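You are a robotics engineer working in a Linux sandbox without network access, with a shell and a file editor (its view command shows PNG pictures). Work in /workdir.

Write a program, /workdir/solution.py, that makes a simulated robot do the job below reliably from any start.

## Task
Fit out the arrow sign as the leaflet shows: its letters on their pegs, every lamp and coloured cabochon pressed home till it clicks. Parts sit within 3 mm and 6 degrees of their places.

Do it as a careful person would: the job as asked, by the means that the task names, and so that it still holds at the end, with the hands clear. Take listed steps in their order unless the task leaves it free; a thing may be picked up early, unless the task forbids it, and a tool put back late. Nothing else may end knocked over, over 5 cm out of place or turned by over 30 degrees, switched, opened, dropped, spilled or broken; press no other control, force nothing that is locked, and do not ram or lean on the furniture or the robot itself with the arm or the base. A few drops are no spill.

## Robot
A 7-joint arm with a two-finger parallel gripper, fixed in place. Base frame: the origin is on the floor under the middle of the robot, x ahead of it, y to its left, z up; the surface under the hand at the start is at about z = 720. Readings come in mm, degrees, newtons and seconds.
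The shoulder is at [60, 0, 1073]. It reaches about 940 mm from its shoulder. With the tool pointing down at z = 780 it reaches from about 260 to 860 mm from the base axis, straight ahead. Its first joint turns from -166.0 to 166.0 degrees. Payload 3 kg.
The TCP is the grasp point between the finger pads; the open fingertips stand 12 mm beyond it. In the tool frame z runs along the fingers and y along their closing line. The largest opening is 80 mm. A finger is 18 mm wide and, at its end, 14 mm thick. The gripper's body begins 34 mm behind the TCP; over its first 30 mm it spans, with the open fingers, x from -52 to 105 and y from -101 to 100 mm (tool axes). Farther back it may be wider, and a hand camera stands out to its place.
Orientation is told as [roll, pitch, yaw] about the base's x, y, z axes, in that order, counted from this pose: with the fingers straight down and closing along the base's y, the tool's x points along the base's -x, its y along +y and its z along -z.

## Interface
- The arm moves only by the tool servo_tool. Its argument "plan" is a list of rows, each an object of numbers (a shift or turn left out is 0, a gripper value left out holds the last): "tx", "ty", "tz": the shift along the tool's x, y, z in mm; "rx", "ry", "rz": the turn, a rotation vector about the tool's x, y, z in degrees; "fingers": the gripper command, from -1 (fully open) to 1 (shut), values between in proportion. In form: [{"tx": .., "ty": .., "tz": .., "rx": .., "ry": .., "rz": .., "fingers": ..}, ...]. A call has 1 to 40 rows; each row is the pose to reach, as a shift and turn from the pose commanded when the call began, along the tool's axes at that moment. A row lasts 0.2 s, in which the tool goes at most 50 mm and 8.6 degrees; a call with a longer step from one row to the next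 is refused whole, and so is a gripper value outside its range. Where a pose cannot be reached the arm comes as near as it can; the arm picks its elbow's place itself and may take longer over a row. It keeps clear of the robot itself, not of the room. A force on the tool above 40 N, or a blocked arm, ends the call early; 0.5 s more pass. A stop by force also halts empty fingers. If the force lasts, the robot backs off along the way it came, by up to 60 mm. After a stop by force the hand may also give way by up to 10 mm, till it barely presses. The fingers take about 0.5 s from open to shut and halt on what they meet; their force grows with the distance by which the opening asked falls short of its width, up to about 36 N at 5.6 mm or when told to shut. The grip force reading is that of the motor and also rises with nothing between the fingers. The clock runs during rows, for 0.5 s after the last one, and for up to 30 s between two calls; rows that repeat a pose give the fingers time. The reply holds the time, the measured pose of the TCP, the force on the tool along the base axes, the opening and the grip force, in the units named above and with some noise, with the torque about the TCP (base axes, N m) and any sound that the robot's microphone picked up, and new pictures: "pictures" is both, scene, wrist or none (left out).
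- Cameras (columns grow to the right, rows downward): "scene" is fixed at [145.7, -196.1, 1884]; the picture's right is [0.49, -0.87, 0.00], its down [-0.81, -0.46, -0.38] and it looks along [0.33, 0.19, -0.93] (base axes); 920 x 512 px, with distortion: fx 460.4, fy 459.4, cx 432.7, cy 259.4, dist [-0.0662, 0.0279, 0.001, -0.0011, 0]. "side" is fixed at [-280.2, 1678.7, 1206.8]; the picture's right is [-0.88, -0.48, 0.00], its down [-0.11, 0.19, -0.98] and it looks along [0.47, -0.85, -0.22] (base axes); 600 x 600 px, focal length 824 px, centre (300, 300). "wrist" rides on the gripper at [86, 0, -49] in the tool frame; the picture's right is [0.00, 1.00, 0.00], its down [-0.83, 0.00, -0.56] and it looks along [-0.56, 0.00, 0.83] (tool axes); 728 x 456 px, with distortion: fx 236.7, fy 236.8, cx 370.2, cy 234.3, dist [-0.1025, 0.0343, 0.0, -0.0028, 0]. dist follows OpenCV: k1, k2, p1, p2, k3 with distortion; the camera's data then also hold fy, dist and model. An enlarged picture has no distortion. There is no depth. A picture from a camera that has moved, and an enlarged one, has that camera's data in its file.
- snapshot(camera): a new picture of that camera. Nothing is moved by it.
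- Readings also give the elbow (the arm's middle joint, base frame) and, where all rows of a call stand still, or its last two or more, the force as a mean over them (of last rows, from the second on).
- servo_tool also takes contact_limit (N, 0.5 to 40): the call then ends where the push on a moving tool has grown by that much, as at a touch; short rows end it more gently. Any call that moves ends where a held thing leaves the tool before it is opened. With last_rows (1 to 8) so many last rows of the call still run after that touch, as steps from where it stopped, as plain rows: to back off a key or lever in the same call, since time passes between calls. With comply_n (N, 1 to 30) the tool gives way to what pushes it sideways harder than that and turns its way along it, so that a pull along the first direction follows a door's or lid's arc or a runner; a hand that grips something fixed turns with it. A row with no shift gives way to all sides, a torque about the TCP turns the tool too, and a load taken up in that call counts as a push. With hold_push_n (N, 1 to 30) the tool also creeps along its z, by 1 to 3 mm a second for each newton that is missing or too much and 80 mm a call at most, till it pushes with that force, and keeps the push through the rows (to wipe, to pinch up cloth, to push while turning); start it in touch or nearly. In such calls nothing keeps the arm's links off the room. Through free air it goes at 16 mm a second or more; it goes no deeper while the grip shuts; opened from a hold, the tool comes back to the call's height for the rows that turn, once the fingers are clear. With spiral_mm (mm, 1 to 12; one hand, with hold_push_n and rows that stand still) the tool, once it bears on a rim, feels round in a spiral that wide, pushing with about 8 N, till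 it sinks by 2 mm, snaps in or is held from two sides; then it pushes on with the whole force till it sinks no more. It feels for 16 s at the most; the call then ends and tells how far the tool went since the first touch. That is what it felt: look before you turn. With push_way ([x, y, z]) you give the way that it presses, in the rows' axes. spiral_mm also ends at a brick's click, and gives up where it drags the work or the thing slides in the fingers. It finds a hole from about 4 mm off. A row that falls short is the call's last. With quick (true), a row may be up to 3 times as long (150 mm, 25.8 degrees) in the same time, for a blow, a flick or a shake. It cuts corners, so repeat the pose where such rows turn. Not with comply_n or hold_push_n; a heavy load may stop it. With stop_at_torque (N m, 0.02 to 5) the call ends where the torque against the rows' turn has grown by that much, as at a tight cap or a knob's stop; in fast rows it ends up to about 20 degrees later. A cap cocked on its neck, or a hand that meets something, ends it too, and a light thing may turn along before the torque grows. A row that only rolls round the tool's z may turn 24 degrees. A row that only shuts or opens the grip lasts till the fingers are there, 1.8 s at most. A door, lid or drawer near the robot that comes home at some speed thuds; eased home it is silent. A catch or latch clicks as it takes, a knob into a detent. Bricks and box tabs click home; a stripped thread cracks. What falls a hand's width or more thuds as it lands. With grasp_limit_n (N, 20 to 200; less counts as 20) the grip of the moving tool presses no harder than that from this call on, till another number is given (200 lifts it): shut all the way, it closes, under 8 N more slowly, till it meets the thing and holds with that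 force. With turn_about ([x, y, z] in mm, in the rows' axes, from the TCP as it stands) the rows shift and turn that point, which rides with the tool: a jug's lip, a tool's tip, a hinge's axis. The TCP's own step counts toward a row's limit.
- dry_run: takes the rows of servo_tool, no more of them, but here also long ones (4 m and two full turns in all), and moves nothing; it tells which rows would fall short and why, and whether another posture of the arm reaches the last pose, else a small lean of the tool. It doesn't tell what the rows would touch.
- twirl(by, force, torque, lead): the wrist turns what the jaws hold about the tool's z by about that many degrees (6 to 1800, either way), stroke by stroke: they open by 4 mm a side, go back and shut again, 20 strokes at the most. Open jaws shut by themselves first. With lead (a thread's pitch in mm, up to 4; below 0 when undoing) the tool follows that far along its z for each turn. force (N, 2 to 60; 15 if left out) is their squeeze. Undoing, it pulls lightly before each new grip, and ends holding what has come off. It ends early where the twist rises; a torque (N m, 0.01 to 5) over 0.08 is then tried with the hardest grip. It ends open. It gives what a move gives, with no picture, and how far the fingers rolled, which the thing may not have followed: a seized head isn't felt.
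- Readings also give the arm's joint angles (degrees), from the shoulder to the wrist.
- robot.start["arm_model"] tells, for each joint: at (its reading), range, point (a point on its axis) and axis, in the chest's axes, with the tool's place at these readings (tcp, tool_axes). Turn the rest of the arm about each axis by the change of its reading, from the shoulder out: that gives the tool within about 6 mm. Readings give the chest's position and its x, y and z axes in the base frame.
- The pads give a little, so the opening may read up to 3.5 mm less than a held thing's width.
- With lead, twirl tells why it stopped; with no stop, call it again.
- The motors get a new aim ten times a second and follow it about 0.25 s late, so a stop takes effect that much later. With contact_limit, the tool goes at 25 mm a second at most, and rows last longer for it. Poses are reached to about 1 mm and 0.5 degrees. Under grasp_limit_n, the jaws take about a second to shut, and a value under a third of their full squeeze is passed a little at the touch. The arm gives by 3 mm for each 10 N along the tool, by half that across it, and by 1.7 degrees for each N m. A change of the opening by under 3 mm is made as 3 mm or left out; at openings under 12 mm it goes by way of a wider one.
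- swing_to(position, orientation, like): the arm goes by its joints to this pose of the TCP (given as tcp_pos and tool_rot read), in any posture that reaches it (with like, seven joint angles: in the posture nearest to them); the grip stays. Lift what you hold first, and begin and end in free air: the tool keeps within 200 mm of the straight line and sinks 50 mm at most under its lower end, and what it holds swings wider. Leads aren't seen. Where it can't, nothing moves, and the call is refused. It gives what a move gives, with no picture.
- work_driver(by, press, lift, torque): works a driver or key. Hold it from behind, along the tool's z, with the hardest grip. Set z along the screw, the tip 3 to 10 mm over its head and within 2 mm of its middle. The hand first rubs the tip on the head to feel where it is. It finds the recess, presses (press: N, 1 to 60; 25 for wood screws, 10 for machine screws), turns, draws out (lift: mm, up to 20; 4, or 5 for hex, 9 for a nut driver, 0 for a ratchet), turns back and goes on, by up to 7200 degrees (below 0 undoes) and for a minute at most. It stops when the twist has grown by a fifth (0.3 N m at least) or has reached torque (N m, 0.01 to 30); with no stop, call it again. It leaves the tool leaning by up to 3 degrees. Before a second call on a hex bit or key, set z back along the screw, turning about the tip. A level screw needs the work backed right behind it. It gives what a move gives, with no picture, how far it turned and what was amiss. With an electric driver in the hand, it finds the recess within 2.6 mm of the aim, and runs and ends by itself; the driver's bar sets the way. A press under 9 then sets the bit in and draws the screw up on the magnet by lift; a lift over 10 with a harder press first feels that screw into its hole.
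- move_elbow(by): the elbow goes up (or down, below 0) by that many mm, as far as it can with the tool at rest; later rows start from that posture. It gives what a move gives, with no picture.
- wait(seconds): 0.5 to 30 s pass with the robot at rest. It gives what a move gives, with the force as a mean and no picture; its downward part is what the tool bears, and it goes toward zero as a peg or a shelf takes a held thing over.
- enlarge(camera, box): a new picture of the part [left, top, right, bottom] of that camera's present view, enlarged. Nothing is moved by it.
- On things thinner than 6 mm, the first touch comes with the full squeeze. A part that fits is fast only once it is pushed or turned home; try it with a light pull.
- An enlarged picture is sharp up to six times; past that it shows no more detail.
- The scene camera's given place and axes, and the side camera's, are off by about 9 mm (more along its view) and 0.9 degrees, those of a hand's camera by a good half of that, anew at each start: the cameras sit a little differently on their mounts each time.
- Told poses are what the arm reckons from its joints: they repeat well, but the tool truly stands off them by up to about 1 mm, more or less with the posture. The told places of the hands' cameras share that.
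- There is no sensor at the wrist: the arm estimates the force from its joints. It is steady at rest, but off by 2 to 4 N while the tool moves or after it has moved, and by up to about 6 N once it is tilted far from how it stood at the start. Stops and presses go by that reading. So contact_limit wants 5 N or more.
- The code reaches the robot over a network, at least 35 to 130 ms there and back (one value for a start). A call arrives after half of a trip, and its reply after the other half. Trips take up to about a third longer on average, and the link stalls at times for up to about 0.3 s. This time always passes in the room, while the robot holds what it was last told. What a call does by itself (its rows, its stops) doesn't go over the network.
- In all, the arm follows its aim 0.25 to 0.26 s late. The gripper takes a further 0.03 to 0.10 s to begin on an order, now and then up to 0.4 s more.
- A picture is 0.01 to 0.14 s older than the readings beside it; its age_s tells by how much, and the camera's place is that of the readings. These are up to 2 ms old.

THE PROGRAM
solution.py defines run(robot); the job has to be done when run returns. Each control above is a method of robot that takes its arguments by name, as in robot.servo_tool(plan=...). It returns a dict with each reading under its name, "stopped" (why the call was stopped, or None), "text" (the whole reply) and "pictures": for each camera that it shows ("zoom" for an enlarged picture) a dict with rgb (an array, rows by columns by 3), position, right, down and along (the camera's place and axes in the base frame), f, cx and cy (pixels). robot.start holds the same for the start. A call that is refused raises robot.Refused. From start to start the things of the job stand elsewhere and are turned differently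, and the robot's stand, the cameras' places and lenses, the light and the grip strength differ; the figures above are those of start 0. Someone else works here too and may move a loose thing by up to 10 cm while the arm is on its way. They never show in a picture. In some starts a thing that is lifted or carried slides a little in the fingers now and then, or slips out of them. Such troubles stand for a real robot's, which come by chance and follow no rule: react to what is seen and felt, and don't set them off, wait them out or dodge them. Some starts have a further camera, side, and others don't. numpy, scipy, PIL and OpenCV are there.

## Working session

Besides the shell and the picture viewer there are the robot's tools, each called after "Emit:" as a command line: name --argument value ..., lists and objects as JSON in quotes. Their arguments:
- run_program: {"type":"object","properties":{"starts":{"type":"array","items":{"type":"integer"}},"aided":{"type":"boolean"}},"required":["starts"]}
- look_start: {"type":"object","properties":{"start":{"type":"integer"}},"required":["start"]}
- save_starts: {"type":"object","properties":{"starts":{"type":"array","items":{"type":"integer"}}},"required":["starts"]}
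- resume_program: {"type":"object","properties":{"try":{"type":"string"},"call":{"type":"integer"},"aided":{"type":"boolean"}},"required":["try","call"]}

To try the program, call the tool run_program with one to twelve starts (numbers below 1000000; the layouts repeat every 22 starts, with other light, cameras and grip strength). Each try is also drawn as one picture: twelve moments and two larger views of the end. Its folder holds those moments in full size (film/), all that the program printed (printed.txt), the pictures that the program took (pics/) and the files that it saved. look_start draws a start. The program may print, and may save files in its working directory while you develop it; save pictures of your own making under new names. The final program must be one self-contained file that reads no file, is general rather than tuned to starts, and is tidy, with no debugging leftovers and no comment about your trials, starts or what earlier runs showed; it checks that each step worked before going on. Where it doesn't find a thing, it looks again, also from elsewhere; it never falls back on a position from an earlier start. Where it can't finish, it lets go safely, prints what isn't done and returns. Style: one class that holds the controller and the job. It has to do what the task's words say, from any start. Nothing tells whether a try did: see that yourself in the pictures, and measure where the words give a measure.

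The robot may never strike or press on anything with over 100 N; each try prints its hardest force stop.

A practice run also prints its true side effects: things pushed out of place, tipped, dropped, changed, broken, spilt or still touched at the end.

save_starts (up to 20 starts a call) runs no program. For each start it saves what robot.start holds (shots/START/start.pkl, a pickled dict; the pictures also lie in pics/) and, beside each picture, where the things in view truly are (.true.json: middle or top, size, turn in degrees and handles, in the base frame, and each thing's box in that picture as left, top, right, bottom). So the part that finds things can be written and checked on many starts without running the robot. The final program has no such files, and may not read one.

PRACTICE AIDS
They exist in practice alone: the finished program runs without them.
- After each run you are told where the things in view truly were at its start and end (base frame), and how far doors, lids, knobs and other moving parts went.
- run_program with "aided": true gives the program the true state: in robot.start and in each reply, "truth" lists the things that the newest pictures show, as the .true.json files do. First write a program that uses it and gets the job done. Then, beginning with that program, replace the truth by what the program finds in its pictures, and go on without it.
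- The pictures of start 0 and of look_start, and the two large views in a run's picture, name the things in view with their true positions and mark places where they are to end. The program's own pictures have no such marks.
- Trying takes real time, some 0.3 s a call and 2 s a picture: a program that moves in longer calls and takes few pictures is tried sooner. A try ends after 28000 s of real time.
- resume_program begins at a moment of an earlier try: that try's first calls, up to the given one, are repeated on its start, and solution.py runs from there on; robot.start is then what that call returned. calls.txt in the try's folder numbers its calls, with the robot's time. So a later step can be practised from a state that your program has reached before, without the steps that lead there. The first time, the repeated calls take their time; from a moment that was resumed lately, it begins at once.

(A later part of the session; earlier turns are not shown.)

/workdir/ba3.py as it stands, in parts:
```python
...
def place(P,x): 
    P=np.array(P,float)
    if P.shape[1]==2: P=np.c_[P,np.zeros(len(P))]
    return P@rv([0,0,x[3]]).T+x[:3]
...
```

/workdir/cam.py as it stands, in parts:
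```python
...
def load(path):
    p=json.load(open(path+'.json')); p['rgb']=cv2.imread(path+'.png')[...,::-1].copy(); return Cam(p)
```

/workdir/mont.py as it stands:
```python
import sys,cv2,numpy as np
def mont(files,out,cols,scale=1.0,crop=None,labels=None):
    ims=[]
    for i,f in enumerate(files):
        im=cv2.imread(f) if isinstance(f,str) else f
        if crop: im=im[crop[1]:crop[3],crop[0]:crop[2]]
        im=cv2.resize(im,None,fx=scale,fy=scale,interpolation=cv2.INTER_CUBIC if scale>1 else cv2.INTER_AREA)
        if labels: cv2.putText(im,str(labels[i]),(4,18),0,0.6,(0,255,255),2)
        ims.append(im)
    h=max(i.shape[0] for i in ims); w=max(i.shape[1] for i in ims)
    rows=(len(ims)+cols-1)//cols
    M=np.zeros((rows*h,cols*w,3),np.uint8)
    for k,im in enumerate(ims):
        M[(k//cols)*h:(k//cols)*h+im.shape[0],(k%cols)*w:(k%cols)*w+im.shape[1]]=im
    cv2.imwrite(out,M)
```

```bash
mkdir -p /workdir/src; cd /workdir; cat > src/a_geometry.py <<'E'
"""Fits out the arrow sign: the letters LOTO, eight lamps, then red, yellow and green cabochons.

Lengths are in mm and angles in degrees. Poses are 4x4 matrices in the base frame.
"""
import itertools
from types import SimpleNamespace as Record

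import cv2
import numpy as np
from scipy.spatial.transform import Rotation

UP = np.array([0.0, 0.0, 1.0])


# ---------------------------------------------------------------- geometry

def pose(shift=(0, 0, 0), turn=(0, 0, 0)):
    """Pose(s) from a shift and a rotation vector."""
    shift, turn = np.broadcast_arrays(np.asarray(shift, float), np.asarray(turn, float))
    result = np.zeros(shift.shape[:-1] + (4, 4))
    matrices = Rotation.from_rotvec(np.radians(turn).reshape(-1, 3)).as_matrix()
    result[..., :3, :3] = matrices.reshape(shift.shape[:-1] + (3, 3))
    result[..., :3, 3] = shift
    result[..., 3, 3] = 1
    return result


def yawed(angle):
    return pose(turn=np.multiply.outer(angle, UP))


def pitched(angle):
    return pose(turn=np.multiply.outer(angle, (0, 1, 0)))


def raised(place, height):
    return pose(height * UP) @ place


def inverse(place):
    return np.linalg.inv(place)


def carried(place, points):
    """Points of a body, given in its own axes, once the body has that pose."""
    return np.asarray(points, float) @ place[..., :3, :3].swapaxes(-1, -2) + place[..., None, :3, 3]


def step_between(start, end):
    """Shift and rotation vector from one pose to another, in the first one's axes."""
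    change = inverse(start) @ end
    return change[:3, 3], Rotation.from_matrix(change[:3, :3]).as_rotvec(degrees=True)


def apart(first, second):
    return np.linalg.norm(first[..., :3, 3] - second[..., :3, 3], axis=-1)


def level(polygon, z):
    return np.column_stack([polygon, np.full(len(polygon), float(z))])


def prism(polygon, bottom, top):
    return np.vstack([level(polygon, bottom), level(polygon, top)])


def lattice(xs, ys, zs):
    return np.array(list(itertools.product(xs, ys, zs)), float)


def circle(radius, centre=(0, 0), count=48):
    angle = np.arange(count) * 2 * np.pi / count
    return centre + radius * np.column_stack([np.cos(angle), np.sin(angle)])


def rounded_box(half_x, half_y, radius):
    arc = circle(1, count=24)
    return radius * arc + np.sign(np.roll(arc, -1, 0) + arc) * (half_x - radius, half_y - radius)


def lathe(profile, centre=(0, 0)):
    return np.vstack([level(circle(radius, centre), z) for radius, z in profile])


def mirrored(half):
    """A polygon from its half on one side of the x axis."""
    return np.array(half + [(x, -y) for x, y in reversed(half) if y], float)


def relief(solids, corner, cell, size, ground=0.0):
    """Height map [y, x] of convex solids, each given by its corner points."""
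    heights = np.full(size[::-1], ground, np.float32)
    for solid in sorted(solids, key=lambda points: points[:, 2].max()):
        outline = cv2.convexHull(np.round((solid[:, :2] - corner) / cell * 16).astype(np.int32))
        cv2.fillConvexPoly(heights, outline, float(solid[:, 2].max()), shift=4)
    return heights


E
cat > src/b_kit.py <<'E'
# ---------------------------------------------------------------- the kit

TABLE_GUESS = 720.0
SIGN_HEIGHT, SOCKET_HEIGHT, RACK_HEIGHT = 30.0, 14.0, 18.0
SOCKETS = {(0, 70): "red", (89, 70): "yellow", (178, 70): "green", (263, 0): "yellow",
           (0, -70): "green", (89, -70): "yellow", (178, -70): "red", (337, 0): "red"}
LETTERS = {-10: "L", 56: "O", 122: "T", 188: "O"}
LETTER_HOLES = {"L": [(14, -25), (-17, 22)], "O": [(0, 25), (0, -25)], "T": [(0, 25), (0, -22)]}
RACK_HOLES = list(itertools.product((-27, 27), (-105, -35, 35, 105)))
COLOURS = ("red", "yellow", "green")
STEPS = (("L", "O", "T"), ("lamp",), ("red",), ("yellow",), ("green",))


def shape(edges, solids, stencil, rests=(np.eye(4),), turns=360, height=0.0):
    """What is known of a kind of thing.

    edges: (points, is_hull, shade), the outlines that are brighter inside in that shade;
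    solids: convex pieces; stencil: {shade: (filled solids, cut-out solids)} as seen from above at
    `height` over its support; rests: the ways it lies; turns: after how many degrees it looks alike.
    """
    return Record(edges=edges, solids=solids, stencil=stencil, rests=rests, turns=turns, height=height)


def letter_shape(kind, outline, strokes, eye=None):
    holes = [level(circle(3.6, hole, 24), 12) for hole in LETTER_HOLES[kind]]
    holes += [] if eye is None else [level(eye, 12)]
    edges = [(level(outline, 12), False, "white")] + [(hole, False, "dark") for hole in holes]
    return shape(edges, strokes, {"white": (strokes, holes)}, turns=360 if eye is None else 180, height=11)


def lamp_shape():
    pin = lathe([(4.7, -12), (5.9, -10), (5.9, 0)])
    body = lathe([(10, 0), (10, 11), (10.75, 17), (9, 22.3), (5.3, 25.9), (0, 27)])
    return shape([(body, True, "white"), (pin, True, "brass")], [body, pin],
                 {"white": ([body], []), "brass": ([pin], [])},
                 rests=(pose((0, 0, 10.2), (0, 87.9, 0)),), height=11)


def cabochon_shape(colour):
    body = lathe([(21, 0), (21, 14), (21.9, 14), (21.9, 28), (19.2, 39.5), (13.3, 45), (7, 47), (0, 48)])
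    rests = (np.eye(4), pose((-22, 0, 21.9), (0, 90, 0)), pose((0, 0, 48), (0, 180, 0)))
    return shape([(body, True, colour)], [body], {colour: ([body], [])}, rests=rests, turns=1, height=24)


def sign_shape():
    board = [lattice((-49.5, 226), (-104.5, 104.5), (-SIGN_HEIGHT, 0)),
             prism(mirrored([(225.5, 148), (402, 0)]), -SIGN_HEIGHT, 0)]
    cleats = [lattice((x - 17, x + 17), (-128, 128), (-SIGN_HEIGHT, -8)) for x in (10, 176)]
    sockets = [lathe([(16, 0), (16, 12), (14.6, SOCKET_HEIGHT)], place) for place in SOCKETS]
    pegs = [lathe([(2.9, 0), (2.9, 10.3)], (x + dx, dy))
            for x, kind in LETTERS.items() for dx, dy in LETTER_HOLES[kind]]
    sign = shape([(socket, True, "white") for socket in sockets], board + cleats + sockets + pegs,
                 {"blue": (board, sockets)}, rests=(pose(SIGN_HEIGHT * UP),), height=SIGN_HEIGHT + 5)
    sign.board = board
    return sign


def rack_shape():
    block = lattice((-47, 47), (-130, 130), (-RACK_HEIGHT, 0))
    holes = [level(circle(6.6, hole, 24), 0) for hole in RACK_HOLES]
    return shape([(hole, False, "matt") for hole in holes], [block], {"brass": ([block], holes)},
                 rests=(pose(RACK_HEIGHT * UP),), turns=180, height=RACK_HEIGHT)


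def leaflet_shape():
    """A card that leans back from its lower edge; the solids are steps that enclose it."""
    half, depth, top = 209, 145, 272
    face = np.array([(-half, 0, 0), (half, 0, 0), (half, depth, top), (-half, depth, top)], float)
    steps = [lattice((-half, half), (depth * k / 9, depth + 60), (0, top * (k + 1) / 9)) for k in range(9)]
    return shape([(face, False, "white")], steps, {"white": ([lattice((-half, half), (0, 24), (0,))], [])})


SHAPES = {
    "L": letter_shape("L", [(-25, 33), (-25, -33), (25, -33), (25, -17), (-9, -17), (-9, 33)],
                      [lattice((-25, -9), (-33, 33), (0, 12)), lattice((-25, 25), (-33, -17), (0, 12))]),
    "T": letter_shape("T", [(-25, 33), (-25, 17), (-8, 17), (-8, -33), (8, -33), (8, 17), (25, 17), (25, 33)],
                      [lattice((-8, 8), (-33, 33), (0, 12)), lattice((-25, 25), (17, 33), (0, 12))]),
    "O": letter_shape("O", rounded_box(25, 33, 9.2), [prism(rounded_box(25, 33, 9.2), 0, 12)],
                      eye=rounded_box(9, 17, 3)),
    "lamp": lamp_shape(), "sign": sign_shape(), "rack": rack_shape(), "leaflet": leaflet_shape(),
    **{colour: cabochon_shape(colour) for colour in COLOURS},
}


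def solids_of(thing):
    return [carried(thing.pose, solid) for solid in SHAPES[thing.kind].solids]


E
cat > src/c_vision.py <<'E'
# ---------------------------------------------------------------- vision

def view_of(picture):
    """A picture as a camera pose, a lens, and images in which each material stands out."""
    red, green, blue = cv2.split(cv2.GaussianBlur(picture["rgb"].astype(np.float32), (0, 0), 0.8))
    white = np.minimum(np.minimum(red, green), blue)
    shades = {"white": white, "dark": -white, "brass": red - blue, "matt": -red,
              "blue": 120 * (blue - red) / (blue + red + 40),
              "red": red - np.maximum(green, blue), "green": green - np.maximum(red, blue),
              "yellow": np.minimum(red, green) - blue}
    eye = pose(picture["position"])
    axes = np.column_stack([picture["right"], picture["down"], picture["along"]])
    eye[:3, :3] = Rotation.from_matrix(axes).as_matrix()
    return Record(shades=shades, told_eye=eye, eye=eye, f=picture["f"],
                  centre=np.array([picture["cx"], picture["cy"]]) - 0.5, blind=np.zeros(white.shape, np.uint8))


def project(view, points, eye=None):
    """Pixels and depths of points."""
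    eye = view.eye if eye is None else eye
    local = (points - eye[:3, 3]) @ eye[:3, :3]
    return local[..., :2] / np.maximum(local[..., 2:], 1) * view.f + view.centre, local[..., 2]


def sample(image, pixels, outside=None):
    """Values of an image at an array [row, column, 2] of pixels."""
    border = cv2.BORDER_REPLICATE if outside is None else cv2.BORDER_CONSTANT
    return cv2.remap(image, np.clip(pixels, -9999, 9999).astype(np.float32), None, cv2.INTER_LINEAR,
                     borderMode=border, borderValue=outside or 0)


def hidden(view, points):
    return sample(view.blind, project(view, points)[0], outside=255) > 0


def behind(view, solids, margin=2):
    """The same view, blind where these solids stand in the picture."""
    blind = view.blind.copy()
    for solid in solids:
        pixels, depth = project(view, solid)
        if (depth > 5).sum() > 2:
            outline = cv2.convexHull(np.clip(pixels[depth > 5], -9999, 9999).round().astype(np.int32))
            cv2.fillConvexPoly(blind, outline, 255)
            cv2.polylines(blind, [outline], True, 255, 2 * margin + 1)
    return Record(**{**vars(view), "blind": blind})


def stencils(kind, cell, turn_step, margin):
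    """(pose, image) of a thing from above, in the middle of the image, for each way it may be turned."""
    form = SHAPES[kind]
    filled = carried(form.rests[0], np.vstack([s for solids, _ in form.stencil.values() for s in solids]))
    middle = np.r_[(filled.min(0) + filled.max(0))[:2] / 2, 0]
    for angle in np.arange(0, form.turns, turn_step):
        turn = yawed(angle) @ pose(-middle)
        half = np.ceil((np.abs(carried(turn, filled)[:, :2]).max(0) + margin) / cell).astype(int)
        size = tuple(2 * half + 1)

        def cover(solids):
            flat = [level(carried(turn @ form.rests[0], solid)[:, :2], 1) for solid in solids]
            return relief(flat, -(half + 0.375) * cell, cell / 4, tuple(4 * np.array(size)))

        layers = [cv2.resize(cover(solids) * (1 - cover(cuts)), size, interpolation=cv2.INTER_AREA)
                  for solids, cuts in form.stencil.values()]
        yield turn, np.dstack(layers)


def matches(view, kind, ground, cell, turn_step=10, margin=7, least=0.5, most=12):
    """Likely (score, pose) of a kind of thing that rests on `ground`, a grid [y, x, 3] of points."""
    form = SHAPES[kind]
    points = ground + form.height * UP
    unseen = hidden(view, points)
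    if unseen.all():
        return []
    pixels = project(view, points)[0]
    blur = 0.4 * cell * view.f / np.linalg.norm(points[~unseen].mean(0) - view.eye[:3, 3])
    image = np.dstack([sample(cv2.GaussianBlur(view.shades[shade], (0, 0), blur), pixels) for shade in form.stencil])
    image[unseen] = np.median(image[~unseen], axis=0)
    turns, scores = [], []
    for turn, stencil in stencils(kind, cell, turn_step, margin):
        rows, columns = stencil.shape[0] // 2, stencil.shape[1] // 2
        padded = cv2.copyMakeBorder(image, rows, rows, columns, columns, cv2.BORDER_REPLICATE)
        contrast = cv2.matchTemplate(padded, stencil, cv2.TM_CCOEFF) / (stencil.var((0, 1)).sum() * stencil[..., 0].size)
        scores.append(cv2.matchTemplate(padded, stencil, cv2.TM_CCOEFF_NORMED) * (contrast > 18) * ~unseen)
        turns.append(turn)
    best = np.max(scores, axis=0)
    peaks = np.argwhere((best >= cv2.dilate(best, np.ones((9, 9)))) & (best > least))
    found = [(best[y, x], pose(ground[y, x]) @ turns[np.argmax([s[y, x] for s in scores])]) for y, x in peaks]
    return sorted(found, key=lambda match: -match[0])[:most]


def trace(view, kind, place, reach):
    """Looks for a thing's outlines within `reach` of where they would be at that pose.

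    Gives rows of (model point, image normal, pixel found), and the numbers of points in sight and in all.
    """
    rows, in_sight, total = [np.zeros((0, 7))], 0, 0
    for points, is_hull, shade in SHAPES[kind].edges:
        pixels, depth = project(view, carried(place, points))
        if depth.min() < 15:
            total += 20
            continue
        first = cv2.convexHull(pixels.astype(np.float32), returnPoints=False)[:, 0] if is_hull else np.arange(len(points))
        second = np.roll(first, -1)
        sides = pixels[second] - pixels[first]
        lengths = np.linalg.norm(sides, axis=1) + 1e-9
        ends = np.cumsum(lengths)
        count = int(np.clip(ends[-1] / 4, 8, 150))
        along = (np.arange(count) + 0.5) * ends[-1] / count
        side = np.searchsorted(ends, along)
        share = ((ends[side] - along) / lengths[side])[:, None]
        model = points[first[side]] * share + points[second[side]] * (1 - share)
        winding = np.sign(np.sum(pixels[first, 0] * pixels[second, 1] - pixels[first, 1] * pixels[second, 0]))
        normal = winding * sides[side, ::-1] * (1, -1) / lengths[side, None]
        expected = project(view, carried(place, model))[0]
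        span = max(1.5, reach * view.f / np.median(depth))
        offsets = np.arange(-span - 1.5, span + 1.51, 0.5)
        lines = expected[:, None] + normal[:, None] * offsets[:, None]
        profile = sample(view.shades[shade], lines)
        slope, offsets = profile[:, :-2] - profile[:, 2:], offsets[1:-1]
        is_peak = (slope[:, 2:-2] >= slope[:, 1:-3]) & (slope[:, 2:-2] >= slope[:, 3:-1])
        peak = 2 + np.argmax(is_peak * slope[:, 2:-2] * np.exp(-0.5 * (offsets[2:-2] / span) ** 2), axis=1)
        before, top, after = (slope[np.arange(count), peak + k] for k in (-2, 0, 2))
        offset = offsets[peak] + np.clip(0.5 * (before - after) / np.minimum(before - 2 * top + after, -1e-6), -1, 1)
        visible = sample(view.blind, expected[:, None], outside=255)[:, 0] == 0
        good = visible & (top > 4) & is_peak[np.arange(count), peak - 2]
        rows.append(np.column_stack([model, normal, expected + normal * offset[:, None]])[good])
        in_sight, total = in_sight + visible.sum(), total + count
    return np.vstack(rows), in_sight, total


def misfit(view, marks, place, eye=None):
    """Distances in pixels from traced marks to the model's outlines."""
    return np.sum((project(view, carried(place, marks[:, :3]), eye)[0] - marks[:, 5:]) * marks[:, 3:5], axis=1)


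def solve(residuals, spread, x):
    """Robust least squares; `spread` tells how far from zero each unknown is likely to be."""
    for _ in range(2):
        errors = residuals(x)
        jacobian = np.column_stack([(residuals(x + nudge) - errors) * 1e3 for nudge in np.eye(len(x)) * 1e-3])
        change = np.zeros(len(x))
        for _ in range(4):
            left = errors + jacobian @ change
            scale = max(0.4, 1.5 * np.median(np.abs(left)))
            weighted = jacobian.T / ((1 + (left / scale) ** 2) * 2 * max(scale, 1)) ** 2
            change = -np.linalg.solve(weighted @ jacobian + np.diag(spread ** -2.0), weighted @ errors + x / spread ** 2)
        x = x + change
    return x


def fit(view, kind, guess, spread, reaches, axes=None):
    """Shifts and turns a thing, along the given axes (else the base's), till its outlines meet the picture's.

    Gives its pose, the share of the visible outline that agrees, and the share that is visible.
    """
    pivot = np.eye(4) if axes is None else axes.copy()
    pivot[:3, 3] = guess[:3, 3]
    local = inverse(pivot) @ guess

    def placed(x):
        return pivot @ pose(x[:3], x[3:]) @ local

    x = np.zeros(6)
    for reach in reaches:
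        marks = trace(view, kind, placed(x), reach)[0]
        if len(marks) < 8:
            return Record(pose=guess, agrees=0.0, visible=0.0, marks=marks)
        x = solve(lambda values: misfit(view, marks, placed(values)), np.array(spread, float), x)
    marks, in_sight, total = trace(view, kind, placed(x), reaches[-1])
    tolerance = max(0.8, 0.45 * view.f / apart(view.eye, guess))
    agreeing = np.sum(np.abs(misfit(view, marks, placed(x))) < tolerance)
    return Record(pose=placed(x), agrees=agreeing / max(in_sight, 1), visible=in_sight / total, marks=marks)


def ground_grid(centre, half, cell):
    ticks = np.arange(-half, half + cell / 2, cell)
    xs, ys = np.meshgrid(centre[0] + ticks, centre[1] + ticks)
    return np.dstack([xs, ys, np.full(xs.shape, float(centre[2]))])


E
cat > build.sh <<'E'
#!/bin/bash
cd /workdir; cat src/[a-z]_*.py > fitter.py
E
chmod +x build.sh; ./build.sh
cat > t_sign.py <<'E'
from fitter import *
import json,pickle,time
from mont import mont
def undist(p):
    K=np.array([[p['f'],0,p['cx']],[0,p['fy'],p['cy']],[0,0,1.]]); K2=K.copy(); K2[1,1]=K[0,0]
    q=dict(p); q['rgb']=cv2.undistort(p['rgb'],K,np.array(p['dist']),None,K2); return q
def draw(view,rgb,things):
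    im=rgb[...,::-1].copy()
    for kind,T in things:
        for pts,h,s in SHAPES[kind].edges:
            uv,z=project(view,carried(T,pts))
            if z.min()<5: continue
            if h: uv=cv2.convexHull(uv.astype(np.float32))[:,0]
            cv2.polylines(im,[np.round(np.clip(uv,-9999,9999)*16).astype(np.int32)],True,(0,0,255) if s!='red' else (255,255,0),1,cv2.LINE_AA,4)
    return im
if __name__=='__main__':
  out={}; ims=[]
  for i in range(40):
    s=pickle.load(open(f'shots/{i}/start.pkl','rb')); p=undist(s['pictures']['scene']); v=view_of(p)
    T=json.load(open(f'shots/{i}/pics/000_scene.true.json'))['things']
    t0=time.time()
    g=ground_grid((300,0,720),900,5)
    m=matches(v,'sign',g,5,turn_step=5,margin=25,least=0.3,most=3); t1=time.time()-t0
    # true camera by PnP
    P=s['pictures']['scene']; K=np.array([[P['f'],0,P['cx']],[0,P['fy'],P['cy']],[0,0,1.]])
    TB=[t for t in T if 'box' in t and min(t['box'])>1 and t['box'][3]<510]; obj=np.array([t['centre'] for t in TB]); uv=np.array([[(t['box'][0]+t['box'][2])/2,(t['box'][1]+t['box'][3])/2] for t in TB])
    W=inverse(v.eye); ok,r,t=cv2.solvePnP(obj,uv,K,np.array(P['dist']),cv2.Rodrigues(W[:3,:3])[0],W[:3,3:].copy(),True)
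    v.eye=inverse(pose(t[:,0],np.degrees(r[:,0])))
    m2=matches(v,'sign',g,5,turn_step=5,margin=25,least=0.3,most=3)
    f=fit(v,'sign',m2[0][1]@SHAPES['sign'].rests[0],[20,20,.1,.01,.01,5],[10,6,3,2])
    S=f.pose; c=carried(S,[(100,100,-30)])[0]
    g=ground_grid(c,500,4)
    mr=matches(v,'rack',g,4,turn_step=5,margin=15,least=0.3,most=3)
    ml=matches(v,'leaflet',g,4,turn_step=3,margin=24,least=0.3,most=8)
    def rel(T): 
        a,b=step_between(S,T); return np.r_[a[:2],b[2]].round(1)
    fr=fit(v,'rack',mr[0][1]@SHAPES['rack'].rests[0],[20,20,.1,.01,.01,5],[6,3,2]) if mr else None
    fl=sorted([(fit(v,'leaflet',T_,[20,20,.1,.01,.01,5],[20,10,5,3]),sc) for sc,T_ in ml],key=lambda a:-a[0].agrees*a[0].visible)
    print(i,[round(float(a[0]),2) for a in m],'%.1fs'%t1,S[:2,3].round(),np.round(step_between(np.eye(4),S)[1][2],1),round(f.agrees,2),'| rack',[round(float(a[0]),2) for a in mr[:2]],rel(fr.pose) if fr else None,round(fr.agrees,2) if fr else 0,'| leaf',[(round(float(sc),2),round(a.agrees,2),rel(a.pose)) for a,sc in fl[:1]])
    out[i]=dict(S=S,eye=v.eye,T=T,q=f.agrees,leaf=fl[0][0].pose if fl else None)
    ims.append(draw(v,p['rgb'],[('sign',S)]+([('rack',fr.pose)] if fr else [])+[('leaflet',a.pose) for a,_ in fl[:1]]))
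  pickle.dump(out,open('signs.pkl','wb')); mont(ims[:12],'v/a.png',3,0.7,labels=list(range(12)))
E
python t_sign.py
```

```text
0 [0.73, 0.61, 0.46] 0.6s [456. 205.] -90.0 0.77 | rack [0.93, 0.45] [-139.8    4.7 -179.8] 1.0 | leaf [(0.42, np.float64(0.32), array([-188.9,  101. ,   90.1]))]
1 [0.72, 0.65, 0.5] 0.4s [456. 105.] -90.0 0.85 | rack [0.94, 0.49] [-140.1    4.9 -179.9] 0.89 | leaf [(0.47, np.float64(0.38), array([ 282.7,  539.5, -179.4]))]
2 [0.64, 0.57, 0.52] 0.4s [456. 204.] -90.0 0.73 | rack [0.52, 0.5] [-153.5  105.9 -135.5] 0.22 | leaf [(0.42, np.float64(0.42), array([236.5, 506.3, 178.5]))]
3 [0.77, 0.65, 0.6] 0.4s [456.   4.] -89.9 0.85 | rack [0.94, 0.49] [-142.4    5.7  179.7] 0.95 | leaf [(0.45, np.float64(0.39), array([ 216.4,  278. , -172. ]))]
4 [0.75, 0.65, 0.59] 0.4s [605. 205.] -89.8 0.82 | rack [0.93, 0.5] [-139.2    5.7  179.9] 0.86 | leaf [(0.47, np.float64(0.3), array([393.8, 600.3,  88. ]))]
5 [0.79, 0.66] 0.5s [316. 468.] -45.0 0.83 | rack [0.6, 0.56] [-139.2   42.5  178.9] 0.19 | leaf [(0.32, np.float64(0.2), array([ 92.7, 452.1, 173.7]))]
6 [0.76, 0.68, 0.42] 0.6s [456.   6.] -89.8 0.93 | rack [0.95, 0.49] [-139.8    3.7  179.7] 0.92 | leaf [(0.6, np.float64(0.48), array([ 115.7,  304.1, -175.9]))]
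7 [0.76, 0.42] 0.6s [319. 465.] -45.0 0.94 | rack [0.89, 0.42] [-140.8    6.4 -179.5] 0.97 | leaf [(0.38, np.float64(0.36), array([ -83. , -424.9,   44.9]))]
8 [0.79, 0.69, 0.52] 0.4s [406. 254.] -90.0 0.98 | rack [0.94, 0.43] [-141.1    4.4 -179.9] 0.98 | leaf [(0.68, np.float64(0.33), array([224. , 283.4, 179.9]))]
9 [0.8, 0.66, 0.61] 0.4s [406. -46.] -89.8 0.78 | rack [0.94, 0.42] [-141.3    5.4 -179.9] 1.0 | leaf [(0.7, np.float64(0.51), array([218.2, 311.3, 179.9]))]
10 [0.74, 0.67, 0.35] 0.5s [319. 537.] -45.1 0.89 | rack [0.88, 0.46] [-141.3    5.5  179.9] 0.98 | leaf [(0.33, np.float64(0.15), array([ 84.5, 370.5, 179.6]))]
11 [0.76, 0.64, 0.59] 0.5s [555. 157.] -89.7 0.76 | rack [0.63, 0.62] [-118.1    9.2 -167.2] 0.22 | leaf [(0.46, np.float64(0.46), array([350.2, 457.5,  90. ]))]
12 [0.8, 0.66, 0.59] 0.5s [554. 205.] -90.0 0.82 | rack [0.93, 0.44] [-139.8    6.3 -179.8] 0.92 | leaf [(0.45, np.float64(0.43), array([274.7, 413.2, 179.4]))]
13 [0.74, 0.67, 0.34] 0.4s [389. 397.] -44.8 0.95 | rack [0.89, 0.46] [-141.6    4.2  179.7] 0.7 | leaf [(0.38, np.float64(0.09), array([ 179.7, -162.8, -173.1]))]
14 [0.72, 0.66, 0.47] 0.4s [504. 155.] -90.0 0.84 | rack [0.94, 0.38] [-139.2    5.6 -179.9] 1.0 | leaf [(0.48, np.float64(0.28), array([ 187.3,  457.6, -177.7]))]
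15 [0.76, 0.69, 0.36] 0.4s [390. 396.] -45.0 0.92 | rack [0.9, 0.47] [-139.8    4.8 -180. ] 0.72 | leaf [(0.32, np.float64(0.2), array([ 230.5, -148.9, -140.8]))]
16 [0.81, 0.68, 0.59] 0.4s [506.  55.] -90.0 0.86 | rack [0.94, 0.39] [-139.     4.3 -179.9] 0.97 | leaf [(0.36, np.float64(0.27), array([ 130.1, -101.7, -179.3]))]
17 [0.69, 0.64, 0.48] 0.4s [453. -93.] -90.1 0.69 | rack [0.95, 0.43] [-138.3    5.2 -179.6] 0.95 | leaf [(0.55, np.float64(0.45), array([127.5, 312.3, 179.4]))]
18 [0.73, 0.64, 0.36] 0.4s [317. 396.] -45.0 0.84 | rack [0.89, 0.47] [-138.1    5.4 -179.9] 0.88 | leaf [(0.35, np.float64(0.28), array([ 232.6,  418. , -176.3]))]
19 [0.77, 0.68] 0.4s [389. 396.] -44.8 1.0 | rack [0.81, 0.51] [-140.9    5.3  179.9] 0.77 | leaf [(0.38, np.float64(0.13), array([  94.7, -145.4,  175.6]))]
20 [0.74, 0.64, 0.41] 0.7s [553. 105.] -89.5 0.84 | rack [0.54, 0.53] [-157.2  102.7 -116. ] 0.25 | leaf [(0.5, np.float64(0.32), array([396.8, 496. ,  89.1]))]
21 [0.71, 0.59] 0.4s [405.  55.] -89.9 0.78 | rack [0.91, 0.43] [-138.9    6.2 -179.8] 0.89 | leaf [(0.65, np.float64(0.25), array([172.6, 299.2, 179.1]))]
22 [0.73, 0.65, 0.42] 0.3s [454. 203.] -90.1 0.83 | rack [0.94, 0.39] [-140.6    5.7  179.9] 1.0 | leaf [(0.41, np.float64(0.39), array([ 271.8,  474.9, -179.8]))]
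23 [0.8, 0.7, 0.59] 0.4s [455. 105.] -90.1 0.91 | rack [0.93, 0.59] [-140.2    4.1  179.7] 0.92 | leaf [(0.7, np.float64(0.45), array([ 155.9,  316.7, -179.3]))]
24 [0.78, 0.68, 0.42] 0.4s [455. 206.] -90.1 0.97 | rack [0.94, 0.38] [-139.3    4.9 -179.7] 1.0 | leaf [(0.58, np.float64(0.29), array([ 230.3,  256. , -179.8]))]
25 [0.69, 0.59, 0.57] 0.3s [455.   6.] -89.8 0.79 | rack [0.92, 0.49] [-138.5    6.3 -179.9] 0.86 | leaf [(0.51, np.float64(0.31), array([425.3, 501. ,  93.2]))]
26 [0.71, 0.66, 0.51] 0.3s [605. 205.] -89.9 0.94 | rack [0.94, 0.51] [-139.6    4.8 -179.9] 0.78 | leaf [(0.7, np.float64(0.41), array([ 170.8,  319.4, -179.8]))]
27 [0.77, 0.66] 0.4s [317. 467.] -45.0 0.8 | rack [0.89, 0.41] [-138.5    5.3  179.9] 0.66 | leaf [(0.36, np.float64(0.24), array([ -83.5, -421.4,   44.8]))]
28 [0.76, 0.63, 0.56] 0.3s [455.   7.] -89.6 0.9 | rack [0.92, 0.39] [-138.3    5.4  179.7] 1.0 | leaf [(0.59, np.float64(0.52), array([ 105.2,  304.4, -176. ]))]
29 [0.78, 0.73] 0.3s [319. 465.] -44.8 0.87 | rack [0.44, 0.44] [-191.9  118.7   67.2] 0.11 | leaf [(0.36, np.float64(0.36), array([ 245.9, -168.1,  180. ]))]
30 [0.84, 0.68, 0.59] 0.4s [405. 254.] -90.1 0.89 | rack [0.66, 0.46] [-135.    60.7 -165.1] 0.11 | leaf [(0.41, np.float64(0.33), array([287.7, 410.2, 179.6]))]
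31 [0.8, 0.66, 0.61] 0.3s [404. -45.] -89.9 0.95 | rack [0.83, 0.41] [-139.4    6.   179.2] 0.83 | leaf [(0.41, np.float64(0.31), array([222.7, 487. , 177.4]))]
32 [0.75, 0.7, 0.5] 0.4s [319. 537.] -45.0 0.97 | rack [0.89, 0.61] [-141.3    3.6 -179.8] 0.94 | leaf [(0.32, np.float64(0.49), array([ 141.7,  309.5, -178.6]))]
33 [0.79, 0.69, 0.58] 0.5s [553. 155.] -89.8 1.0 | rack [0.94, 0.5] [-140.5    4.7 -179.9] 0.89 | leaf [(0.42, np.float64(0.25), array([134.5, 434.9, 176.2]))]
34 [0.68, 0.64, 0.47] 0.3s [554. 208.] -90.3 0.77 | rack [0.95, 0.44] [-138.7    4.2 -179.7] 0.95 | leaf [(0.67, np.float64(0.19), array([ 240.7,  292.7, -178. ]))]
35 [0.75, 0.63, 0.41] 0.3s [389. 396.] -45.1 0.89 | rack [0.87, 0.44] [-140.     5.4 -179.7] 0.94 | leaf [(0.33, np.float64(0.45), array([ 156.4,  469.6, -179.8]))]
36 [0.77, 0.64, 0.35] 0.3s [506. 154.] -89.7 0.85 | rack [0.91, 0.37] [-140.3    3.8  179.4] 0.92 | leaf [(0.55, np.float64(0.39), array([ 192. ,  290.7, -177.5]))]
37 [0.76, 0.7, 0.36] 0.3s [390. 396.] -45.0 0.96 | rack [0.9, 0.48] [-140.7    4.8 -179.8] 0.97 | leaf [(0.36, np.float64(0.15), array([ 429. ,  478.1, -138.1]))]
38 [0.72, 0.65, 0.5] 0.3s [505.  56.] -90.0 0.8 | rack [0.96, 0.39] [-138.6    4.6  179.9] 0.98 | leaf [(0.65, np.float64(0.47), array([156.5, 305.3, 175.9]))]
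39 [0.79, 0.68, 0.6] 0.3s [453. -94.] -89.9 0.91 | rack [0.93, 0.46] [-139.4    5.3 -179.8] 0.91 | leaf [(0.37, np.float64(0.25), array([-132.5, -197.9, -178. ]))]
```

```bash
cd /workdir; cat > t_leaf.py <<'E'
from t_sign import *
D=pickle.load(open('signs.pkl','rb'))
ims=[]
for i in range(40):
    s=pickle.load(open(f'shots/{i}/start.pkl','rb')); p=undist(s['pictures']['scene']); v=view_of(p); v.eye=D[i]['eye']; S=D[i]['S']
    a,b=np.meshgrid(np.arange(-100,400,1.5),np.arange(340,-40,-1.5)); t=np.radians(62)
    P=np.dstack([a,260+b*np.cos(t),-30+b*np.sin(t)])
    ims.append(sample(p['rgb'],project(v,carried(S,P.reshape(-1,3)).reshape(P.shape))[0],outside=0)[...,::-1].copy())
mont(ims[:36],'v/a.png',6,1,labels=list(range(40)))
E
python t_leaf.py
```

```text
(no output)
```

View /workdir/v/a.png

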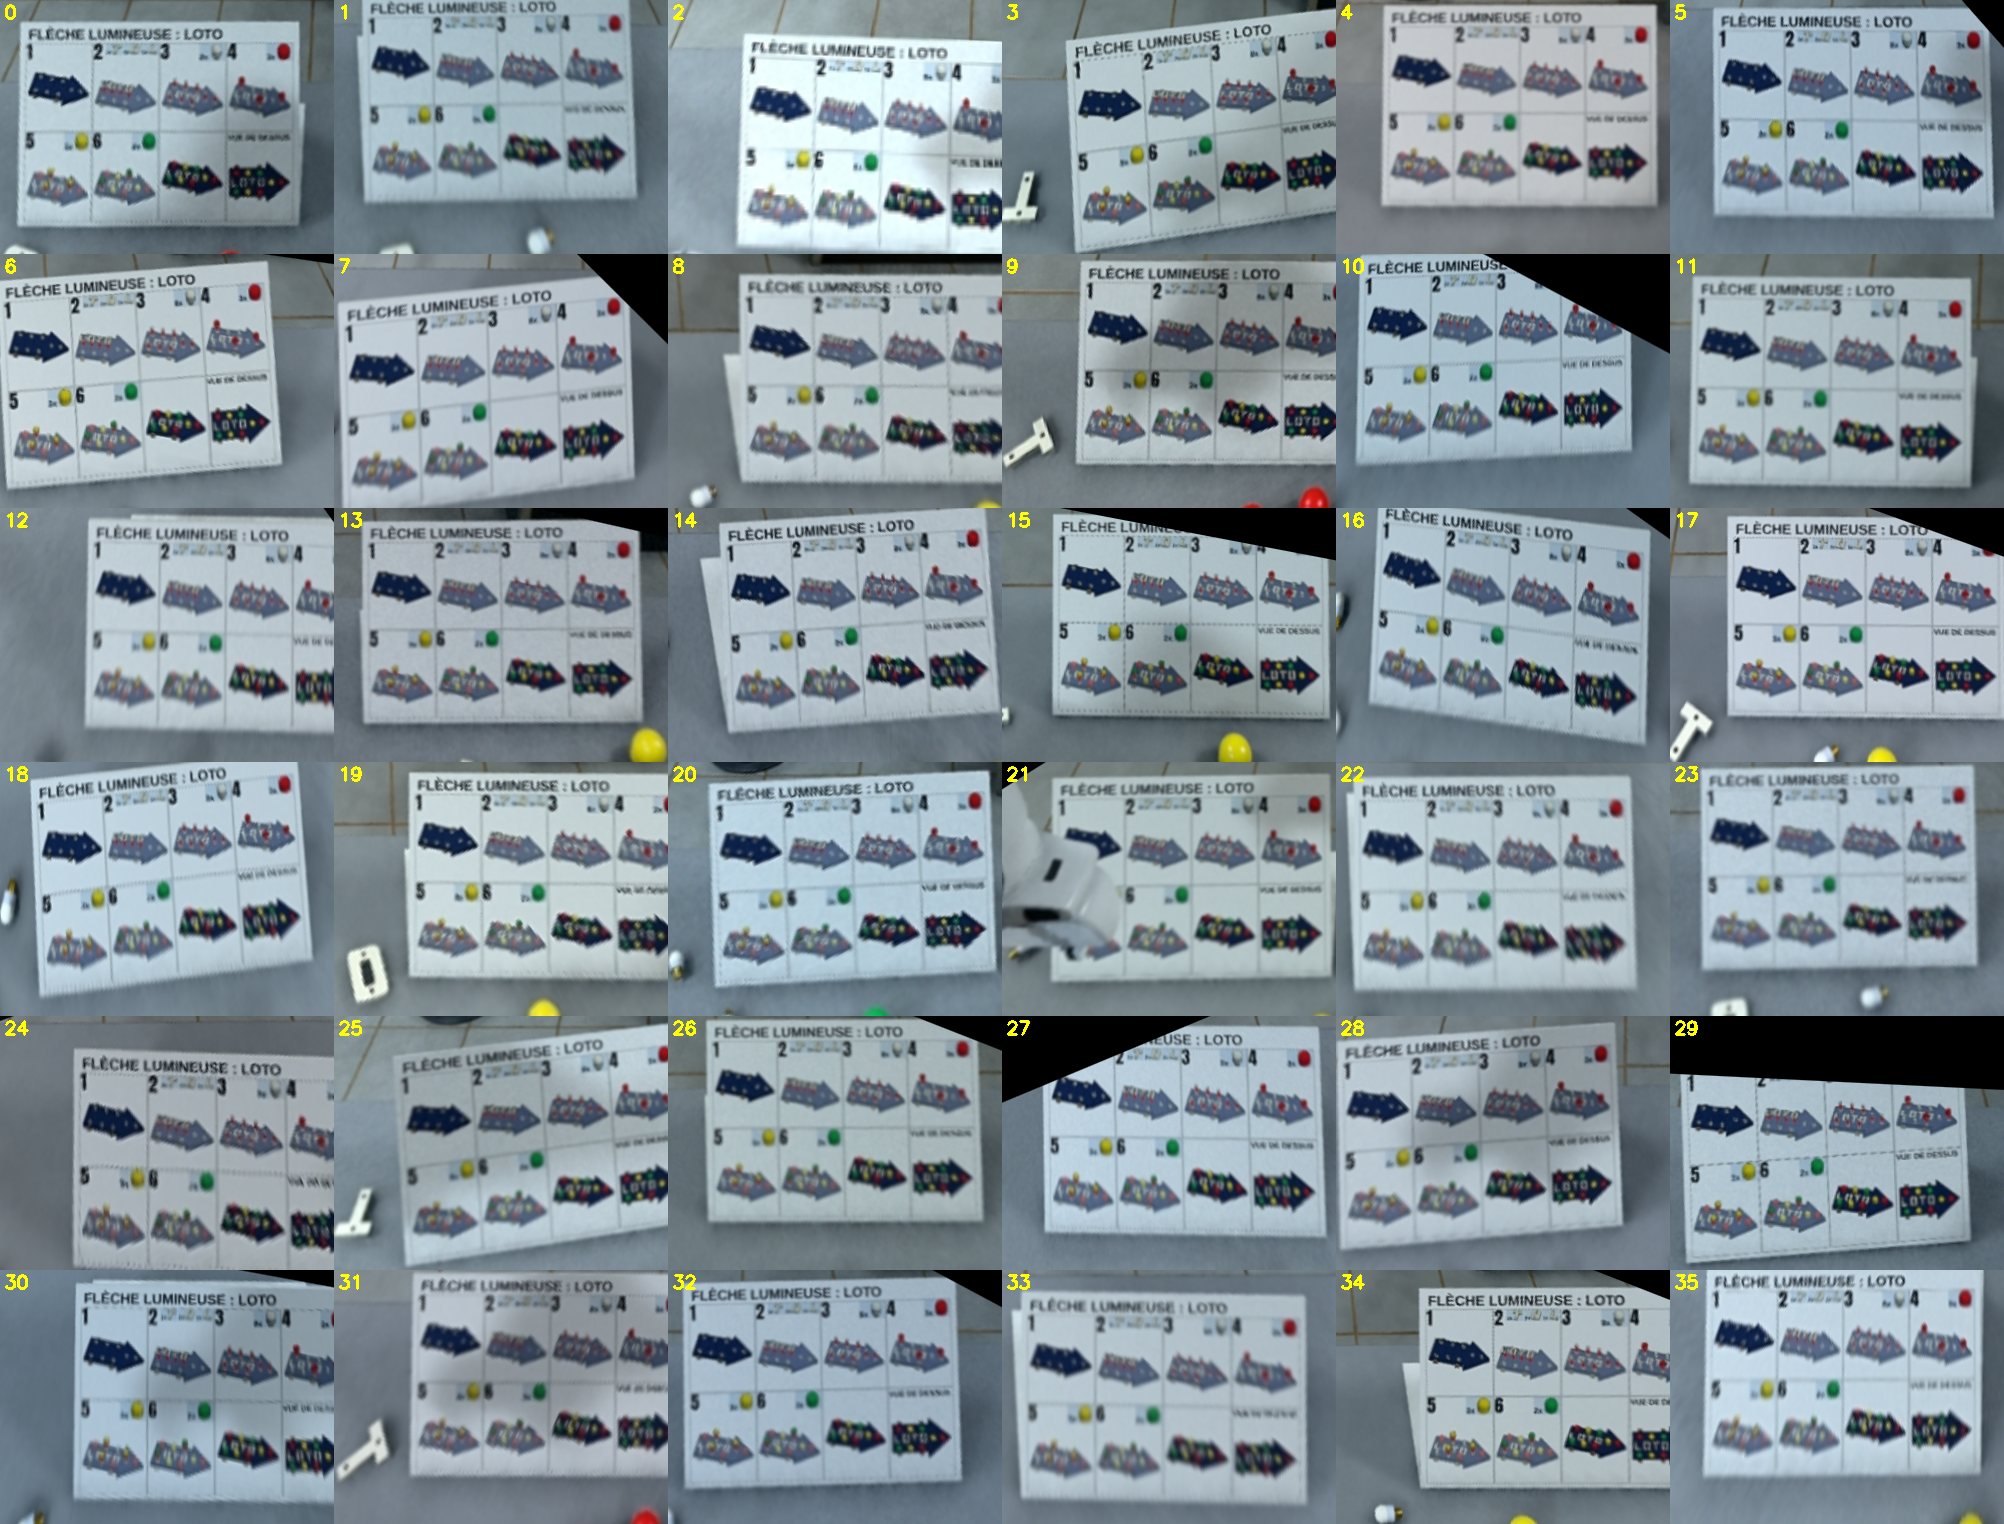

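```bash
cd /workdir; python - <<'E'
import re
s=open('src/b_kit.py').read()
a=s.index('def leaflet_shape'); b=s.index('SHAPES = {')
s=s[:a]+'''def leaflet_shape():
    """A card that leans back from its lower edge, with spots of its print and how bright they are."""
    half, length, slope = 210, 297, np.array([0, np.cos(np.radians(65)), np.sin(np.radians(65))])
    _, depth, top = length * slope
    steps = [lattice((-half, half), (depth * k / 9, depth + 100), (0, top * (k + 1) / 9)) for k in range(9)]
    leaflet = shape([], steps, {})
    spots, leaflet.brightness = [], []
    for x, (y, inks) in itertools.product(range(4), [(206, (0, 0.5, 0.5, 0.5)), (68, (0.5, 0.5, 0, 0))]):
        for dx, dy in itertools.product((-26, 0, 26), (-42, -8, 8, 42)):
            spots.append((101 * x - 153 + dx, 0, 0) + (y + dy - dx / 6) * slope)
            leaflet.brightness.append(inks[x] if abs(dy) < 20 else 1)
        spots.append((101 * x - 102, 0, 0) + (y + 20) * slope)
        leaflet.brightness.append(1)
    leaflet.spots = np.array(spots)
    return leaflet


'''+s[b:]
open('src/b_kit.py','w').write(s)
s=open('src/c_vision.py').read()
s=s.replace('def trace(','''def match_leaflet(view, places):
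    """The (score, pose) among these at which the picture looks most like the leaflet's print."""
    form = SHAPES["leaflet"]
    image = cv2.GaussianBlur(view.shades["white"], (0, 0), 6 * view.f / np.median(apart(view.eye, places)))
    image[view.blind > 0] = np.nan
    values = sample(image, project(view, carried(places, form.spots))[0], outside=np.nan)
    seen = np.isfinite(values)
    values = np.where(seen, values, np.nansum(values, 1, keepdims=True) / (seen.sum(1, keepdims=True) + 1e-6))
    values -= values.mean(1, keepdims=True)
    printed = form.brightness - np.mean(form.brightness)
    scores = values @ printed / np.sqrt((values ** 2 + 9).sum(1) * (printed ** 2).sum())
    return scores.max(), places[scores.argmax()]


def around(place, xs, ys, yaws):
    """Poses on a grid of shifts and turns about a pose."""
    grid = lattice(xs, ys, yaws)
    return place @ pose(grid * (1, 1, 0), grid * UP)


def trace(''')
open('src/c_vision.py','w').write(s)
E
./build.sh; cat > t_leaf.py <<'E'
from t_sign import *
D=pickle.load(open('signs.pkl','rb'))
ims=[];acc=[];z=[]
for i in range(40):
    s=pickle.load(open(f'shots/{i}/start.pkl','rb')); p=undist(s['pictures']['scene']); v=view_of(p); v.eye=D[i]['eye']; S=D[i]['S']
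    t0=time.time()
    sc,L=match_leaflet(v,around(S@pose((0,0,-30)),range(-150,500,14),range(150,480,12),range(-30,31,5)))
    sc2,L=match_leaflet(v,around(L,range(-15,16,3),range(-15,16,3),range(-6,7)))
    SHAPES['leaflet'].edges=[(np.array([(-210,0,0),(210,0,0),(210,125.5,269.2),(-210,125.5,269.2)]),False,'white')]
    f=fit(v,'leaflet',L,[10,10,3,5,.01,3],[12,8,4,3],axes=L)
    a,b=step_between(S,L); a2,b2=step_between(L,f.pose)
    print(i,round(sc,2),round(sc2,2),a.round(),b[2].round(),'%.1fs'%(time.time()-t0),round(f.agrees,2),a2.round(1),b2.round(1))
    D[i]['leaf']=L
    a,b=np.meshgrid(np.arange(-240,240,1.5),np.arange(330,-30,-1.5)); t=np.radians(65)
    P=np.dstack([a,b*np.cos(t),b*np.sin(t)])
    ims.append(sample(p['rgb'],project(v,carried(L,P.reshape(-1,3)).reshape(P.shape))[0],outside=0)[...,::-1].copy())
    a,b=np.meshgrid(np.arange(95,210,.4),np.arange(110,25,-.4)); P=np.dstack([a,b*np.cos(t),b*np.sin(t)])
    z.append(sample(p['rgb'],project(v,carried(L,P.reshape(-1,3)).reshape(P.shape))[0],outside=0)[...,::-1].copy())
pickle.dump(D,open('signs.pkl','wb'))
m=cv2.resize(np.median(ims,0).astype(np.uint8),None,fx=3,fy=3,interpolation=cv2.INTER_CUBIC)
for sp,br in zip(SHAPES['leaflet'].spots,SHAPES['leaflet'].brightness):
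    cv2.circle(m,(int((sp[0]+240)*2),int((330-np.hypot(sp[1],sp[2]))*2)),3,(0,int(255*br),255),-1)
cv2.imwrite('v/b.png',m)
mont([cv2.convertScaleAbs(a,alpha=1.6) for a in z],'v/a.png',7,1,labels=list(range(40)))
E
python t_leaf.py
```

```text
0 0.85 0.9 [135. 264. -30.] -0.0 0.3s 0.56 [ 4.  -2.5 -0.1] [-0.2  0.   0.2]
1 0.89 0.93 [152. 291. -30.] 0.0 0.2s 0.6 [ 1.8 -6.  -0.1] [-1.5  0.   0.5]
2 0.79 0.93 [219. 239. -30.] -2.0 0.2s 0.73 [ 1.2 -3.6 -0.2] [-0.1 -0.   0.4]
3 0.88 0.94 [223. 259. -30.] 7.0 0.1s 0.61 [ 3.2 -2.4 -0.1] [-2.1 -0.   1. ]
4 0.95 0.96 [166. 291. -30.] -1.0 0.2s 0.66 [ 5.3 -1.2 -0.1] [-0.7 -0.   1. ]
5 0.84 0.91 [166. 273. -30.] -1.0 0.2s 0.7 [ 6.1 -4.2 -0.2] [-1.5  0.   0.6]
6 0.95 0.97 [110. 269. -30.] 4.0 0.2s 0.63 [ 4.7 -4.3 -0.1] [ 1.3 -0.   0.2]
7 0.86 0.95 [135. 248. -30.] 4.0 0.2s 0.72 [ 5.7 -2.2  0. ] [-0.3 -0.   0.3]
8 0.93 0.96 [214. 261. -30.] -1.0 0.2s 0.62 [-0.5 -1.9 -0.1] [ 1.6 -0.   0.8]
9 0.89 0.91 [214. 285. -30.] -1.0 0.2s 0.72 [ 2.6 -3.5 -0.2] [1.5 0.  0.9]
10 0.89 0.89 [130. 282. -30.] 0.0 0.2s 0.8 [ 5.6 -6.6  0.1] [-2.1  0.   1.3]
11 0.94 0.96 [138. 258. -30.] -1.0 0.2s 0.7 [ 3.1 -3.6 -0.2] [ 1.1 -0.   0.4]
12 0.85 0.91 [233. 270. -30.] -1.0 0.1s 0.77 [ 3.1 -6.3  0. ] [-1.6 -0.   0.4]
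13 0.95 0.97 [150. 279. -30.] 0.0 0.2s 0.56 [ 2.2 -0.7 -0.1] [-0.3 -0.   0.3]
14 0.82 0.94 [192. 276. -30.] 2.0 0.1s 0.57 [-0.7 -4.9 -0.1] [-1.3 -0.   0.5]
15 0.88 0.94 [180. 288. -30.] -1.0 0.1s 0.75 [ 4.4 -3.2 -0.1] [-1.5 -0.   0.3]
16 0.79 0.92 [149. 274. -30.] -5.0 0.2s 0.71 [ 2.  -4.6 -0.1] [-1.9 -0.   0.6]
17 0.95 0.97 [189. 285. -30.] -1.0 0.1s 0.66 [ 4.8 -2.4 -0. ] [ 0.1 -0.   0.4]
18 0.7 0.89 [161. 276. -30.] 3.0 0.1s 0.66 [ 4.  -8.4  0.1] [-2.8 -0.   0.6]
19 0.92 0.96 [217. 276. -30.] -1.0 0.2s 0.67 [ 3.4 -1.8 -0.1] [1.3 0.  0.5]
20 0.89 0.97 [177. 275. -30.] 3.0 0.1s 0.68 [ 3.8 -0.3  0. ] [0.2 0.  0.2]
21 0.83 0.89 [177. 279. -30.] -2.0 0.2s 0.47 [ 6.  -5.3 -0.2] [-0.6  0.   2.8]
22 0.86 0.91 [133. 267. -30.] 0.0 0.1s 0.66 [-0.  -6.8 -0. ] [-1.8 -0.   0.2]
23 0.91 0.96 [152. 288. -30.] 0.0 0.2s 0.62 [ 4.  -0.4 -0. ] [-1.   0.   0.7]
24 0.81 0.92 [217. 243. -30.] -2.0 0.2s 0.73 [ 2.9 -6.2 -0. ] [-2.  -0.   0.6]
25 0.9 0.94 [225. 260. -30.] 8.0 0.1s 0.62 [ 2.9 -1.  -0.1] [-0.4 -0.   0.4]
26 0.92 0.96 [163. 291. -30.] 0.0 0.1s 0.7 [ 4.6 -3.7 -0.2] [1.4 0.  0.1]
27 0.89 0.93 [169. 273. -30.] -1.0 0.1s 0.59 [ 2.2 -5.7 -0. ] [-1.2 -0.   0.5]
28 0.88 0.9 [116. 270. -30.] 3.0 0.1s 0.71 [ 2.8 -3.  -0.2] [ 1.2 -0.   1. ]
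29 0.93 0.96 [133. 249. -30.] 4.0 0.1s 0.91 [ 6.2 -2.1  0. ] [-1.1  0.   0.3]
30 0.66 0.83 [217. 264. -30.] -1.0 0.1s 0.69 [ 3.7 -6.2 -0. ] [-2.3  0.   0.6]
31 0.86 0.9 [214. 285. -30.] -1.0 0.2s 0.68 [ 3.7 -2.6 -0.1] [0.1 0.  0.9]
32 0.94 0.97 [130. 279. -30.] 1.0 0.1s 0.59 [ 4.1 -3.3 -0.2] [-0.5  0.   0.3]
33 0.89 0.94 [135. 261. -30.] -1.0 0.1s 0.62 [-0.3 -4.2 -0. ] [-0.3 -0.   0.3]
34 0.95 0.97 [234. 270. -30.] 0.0 0.1s 0.48 [-0.8  2.2  0.1] [ 1.6 -0.  -0. ]
35 0.88 0.91 [149. 282. -30.] -1.0 0.2s 0.7 [ 6.6 -6.5 -0. ] [-2.   0.   1.2]
36 0.89 0.92 [200. 273. -30.] 2.0 0.2s 0.56 [-0.  -3.8 -0.3] [-1.7 -0.   0.5]
37 0.89 0.94 [180. 285. -30.] -1.0 0.1s 0.69 [4.2 0.2 0.1] [-1.  -0.   0.2]
38 0.94 0.97 [148. 276. -30.] -4.0 0.2s 0.63 [ 4.1 -4.  -0.2] [-1.8  0.  -0.1]
39 0.73 0.88 [188. 285. -30.] -2.0 0.2s 0.76 [ 5.4 -6.2 -0.1] [-2.4  0.   1.3]
```

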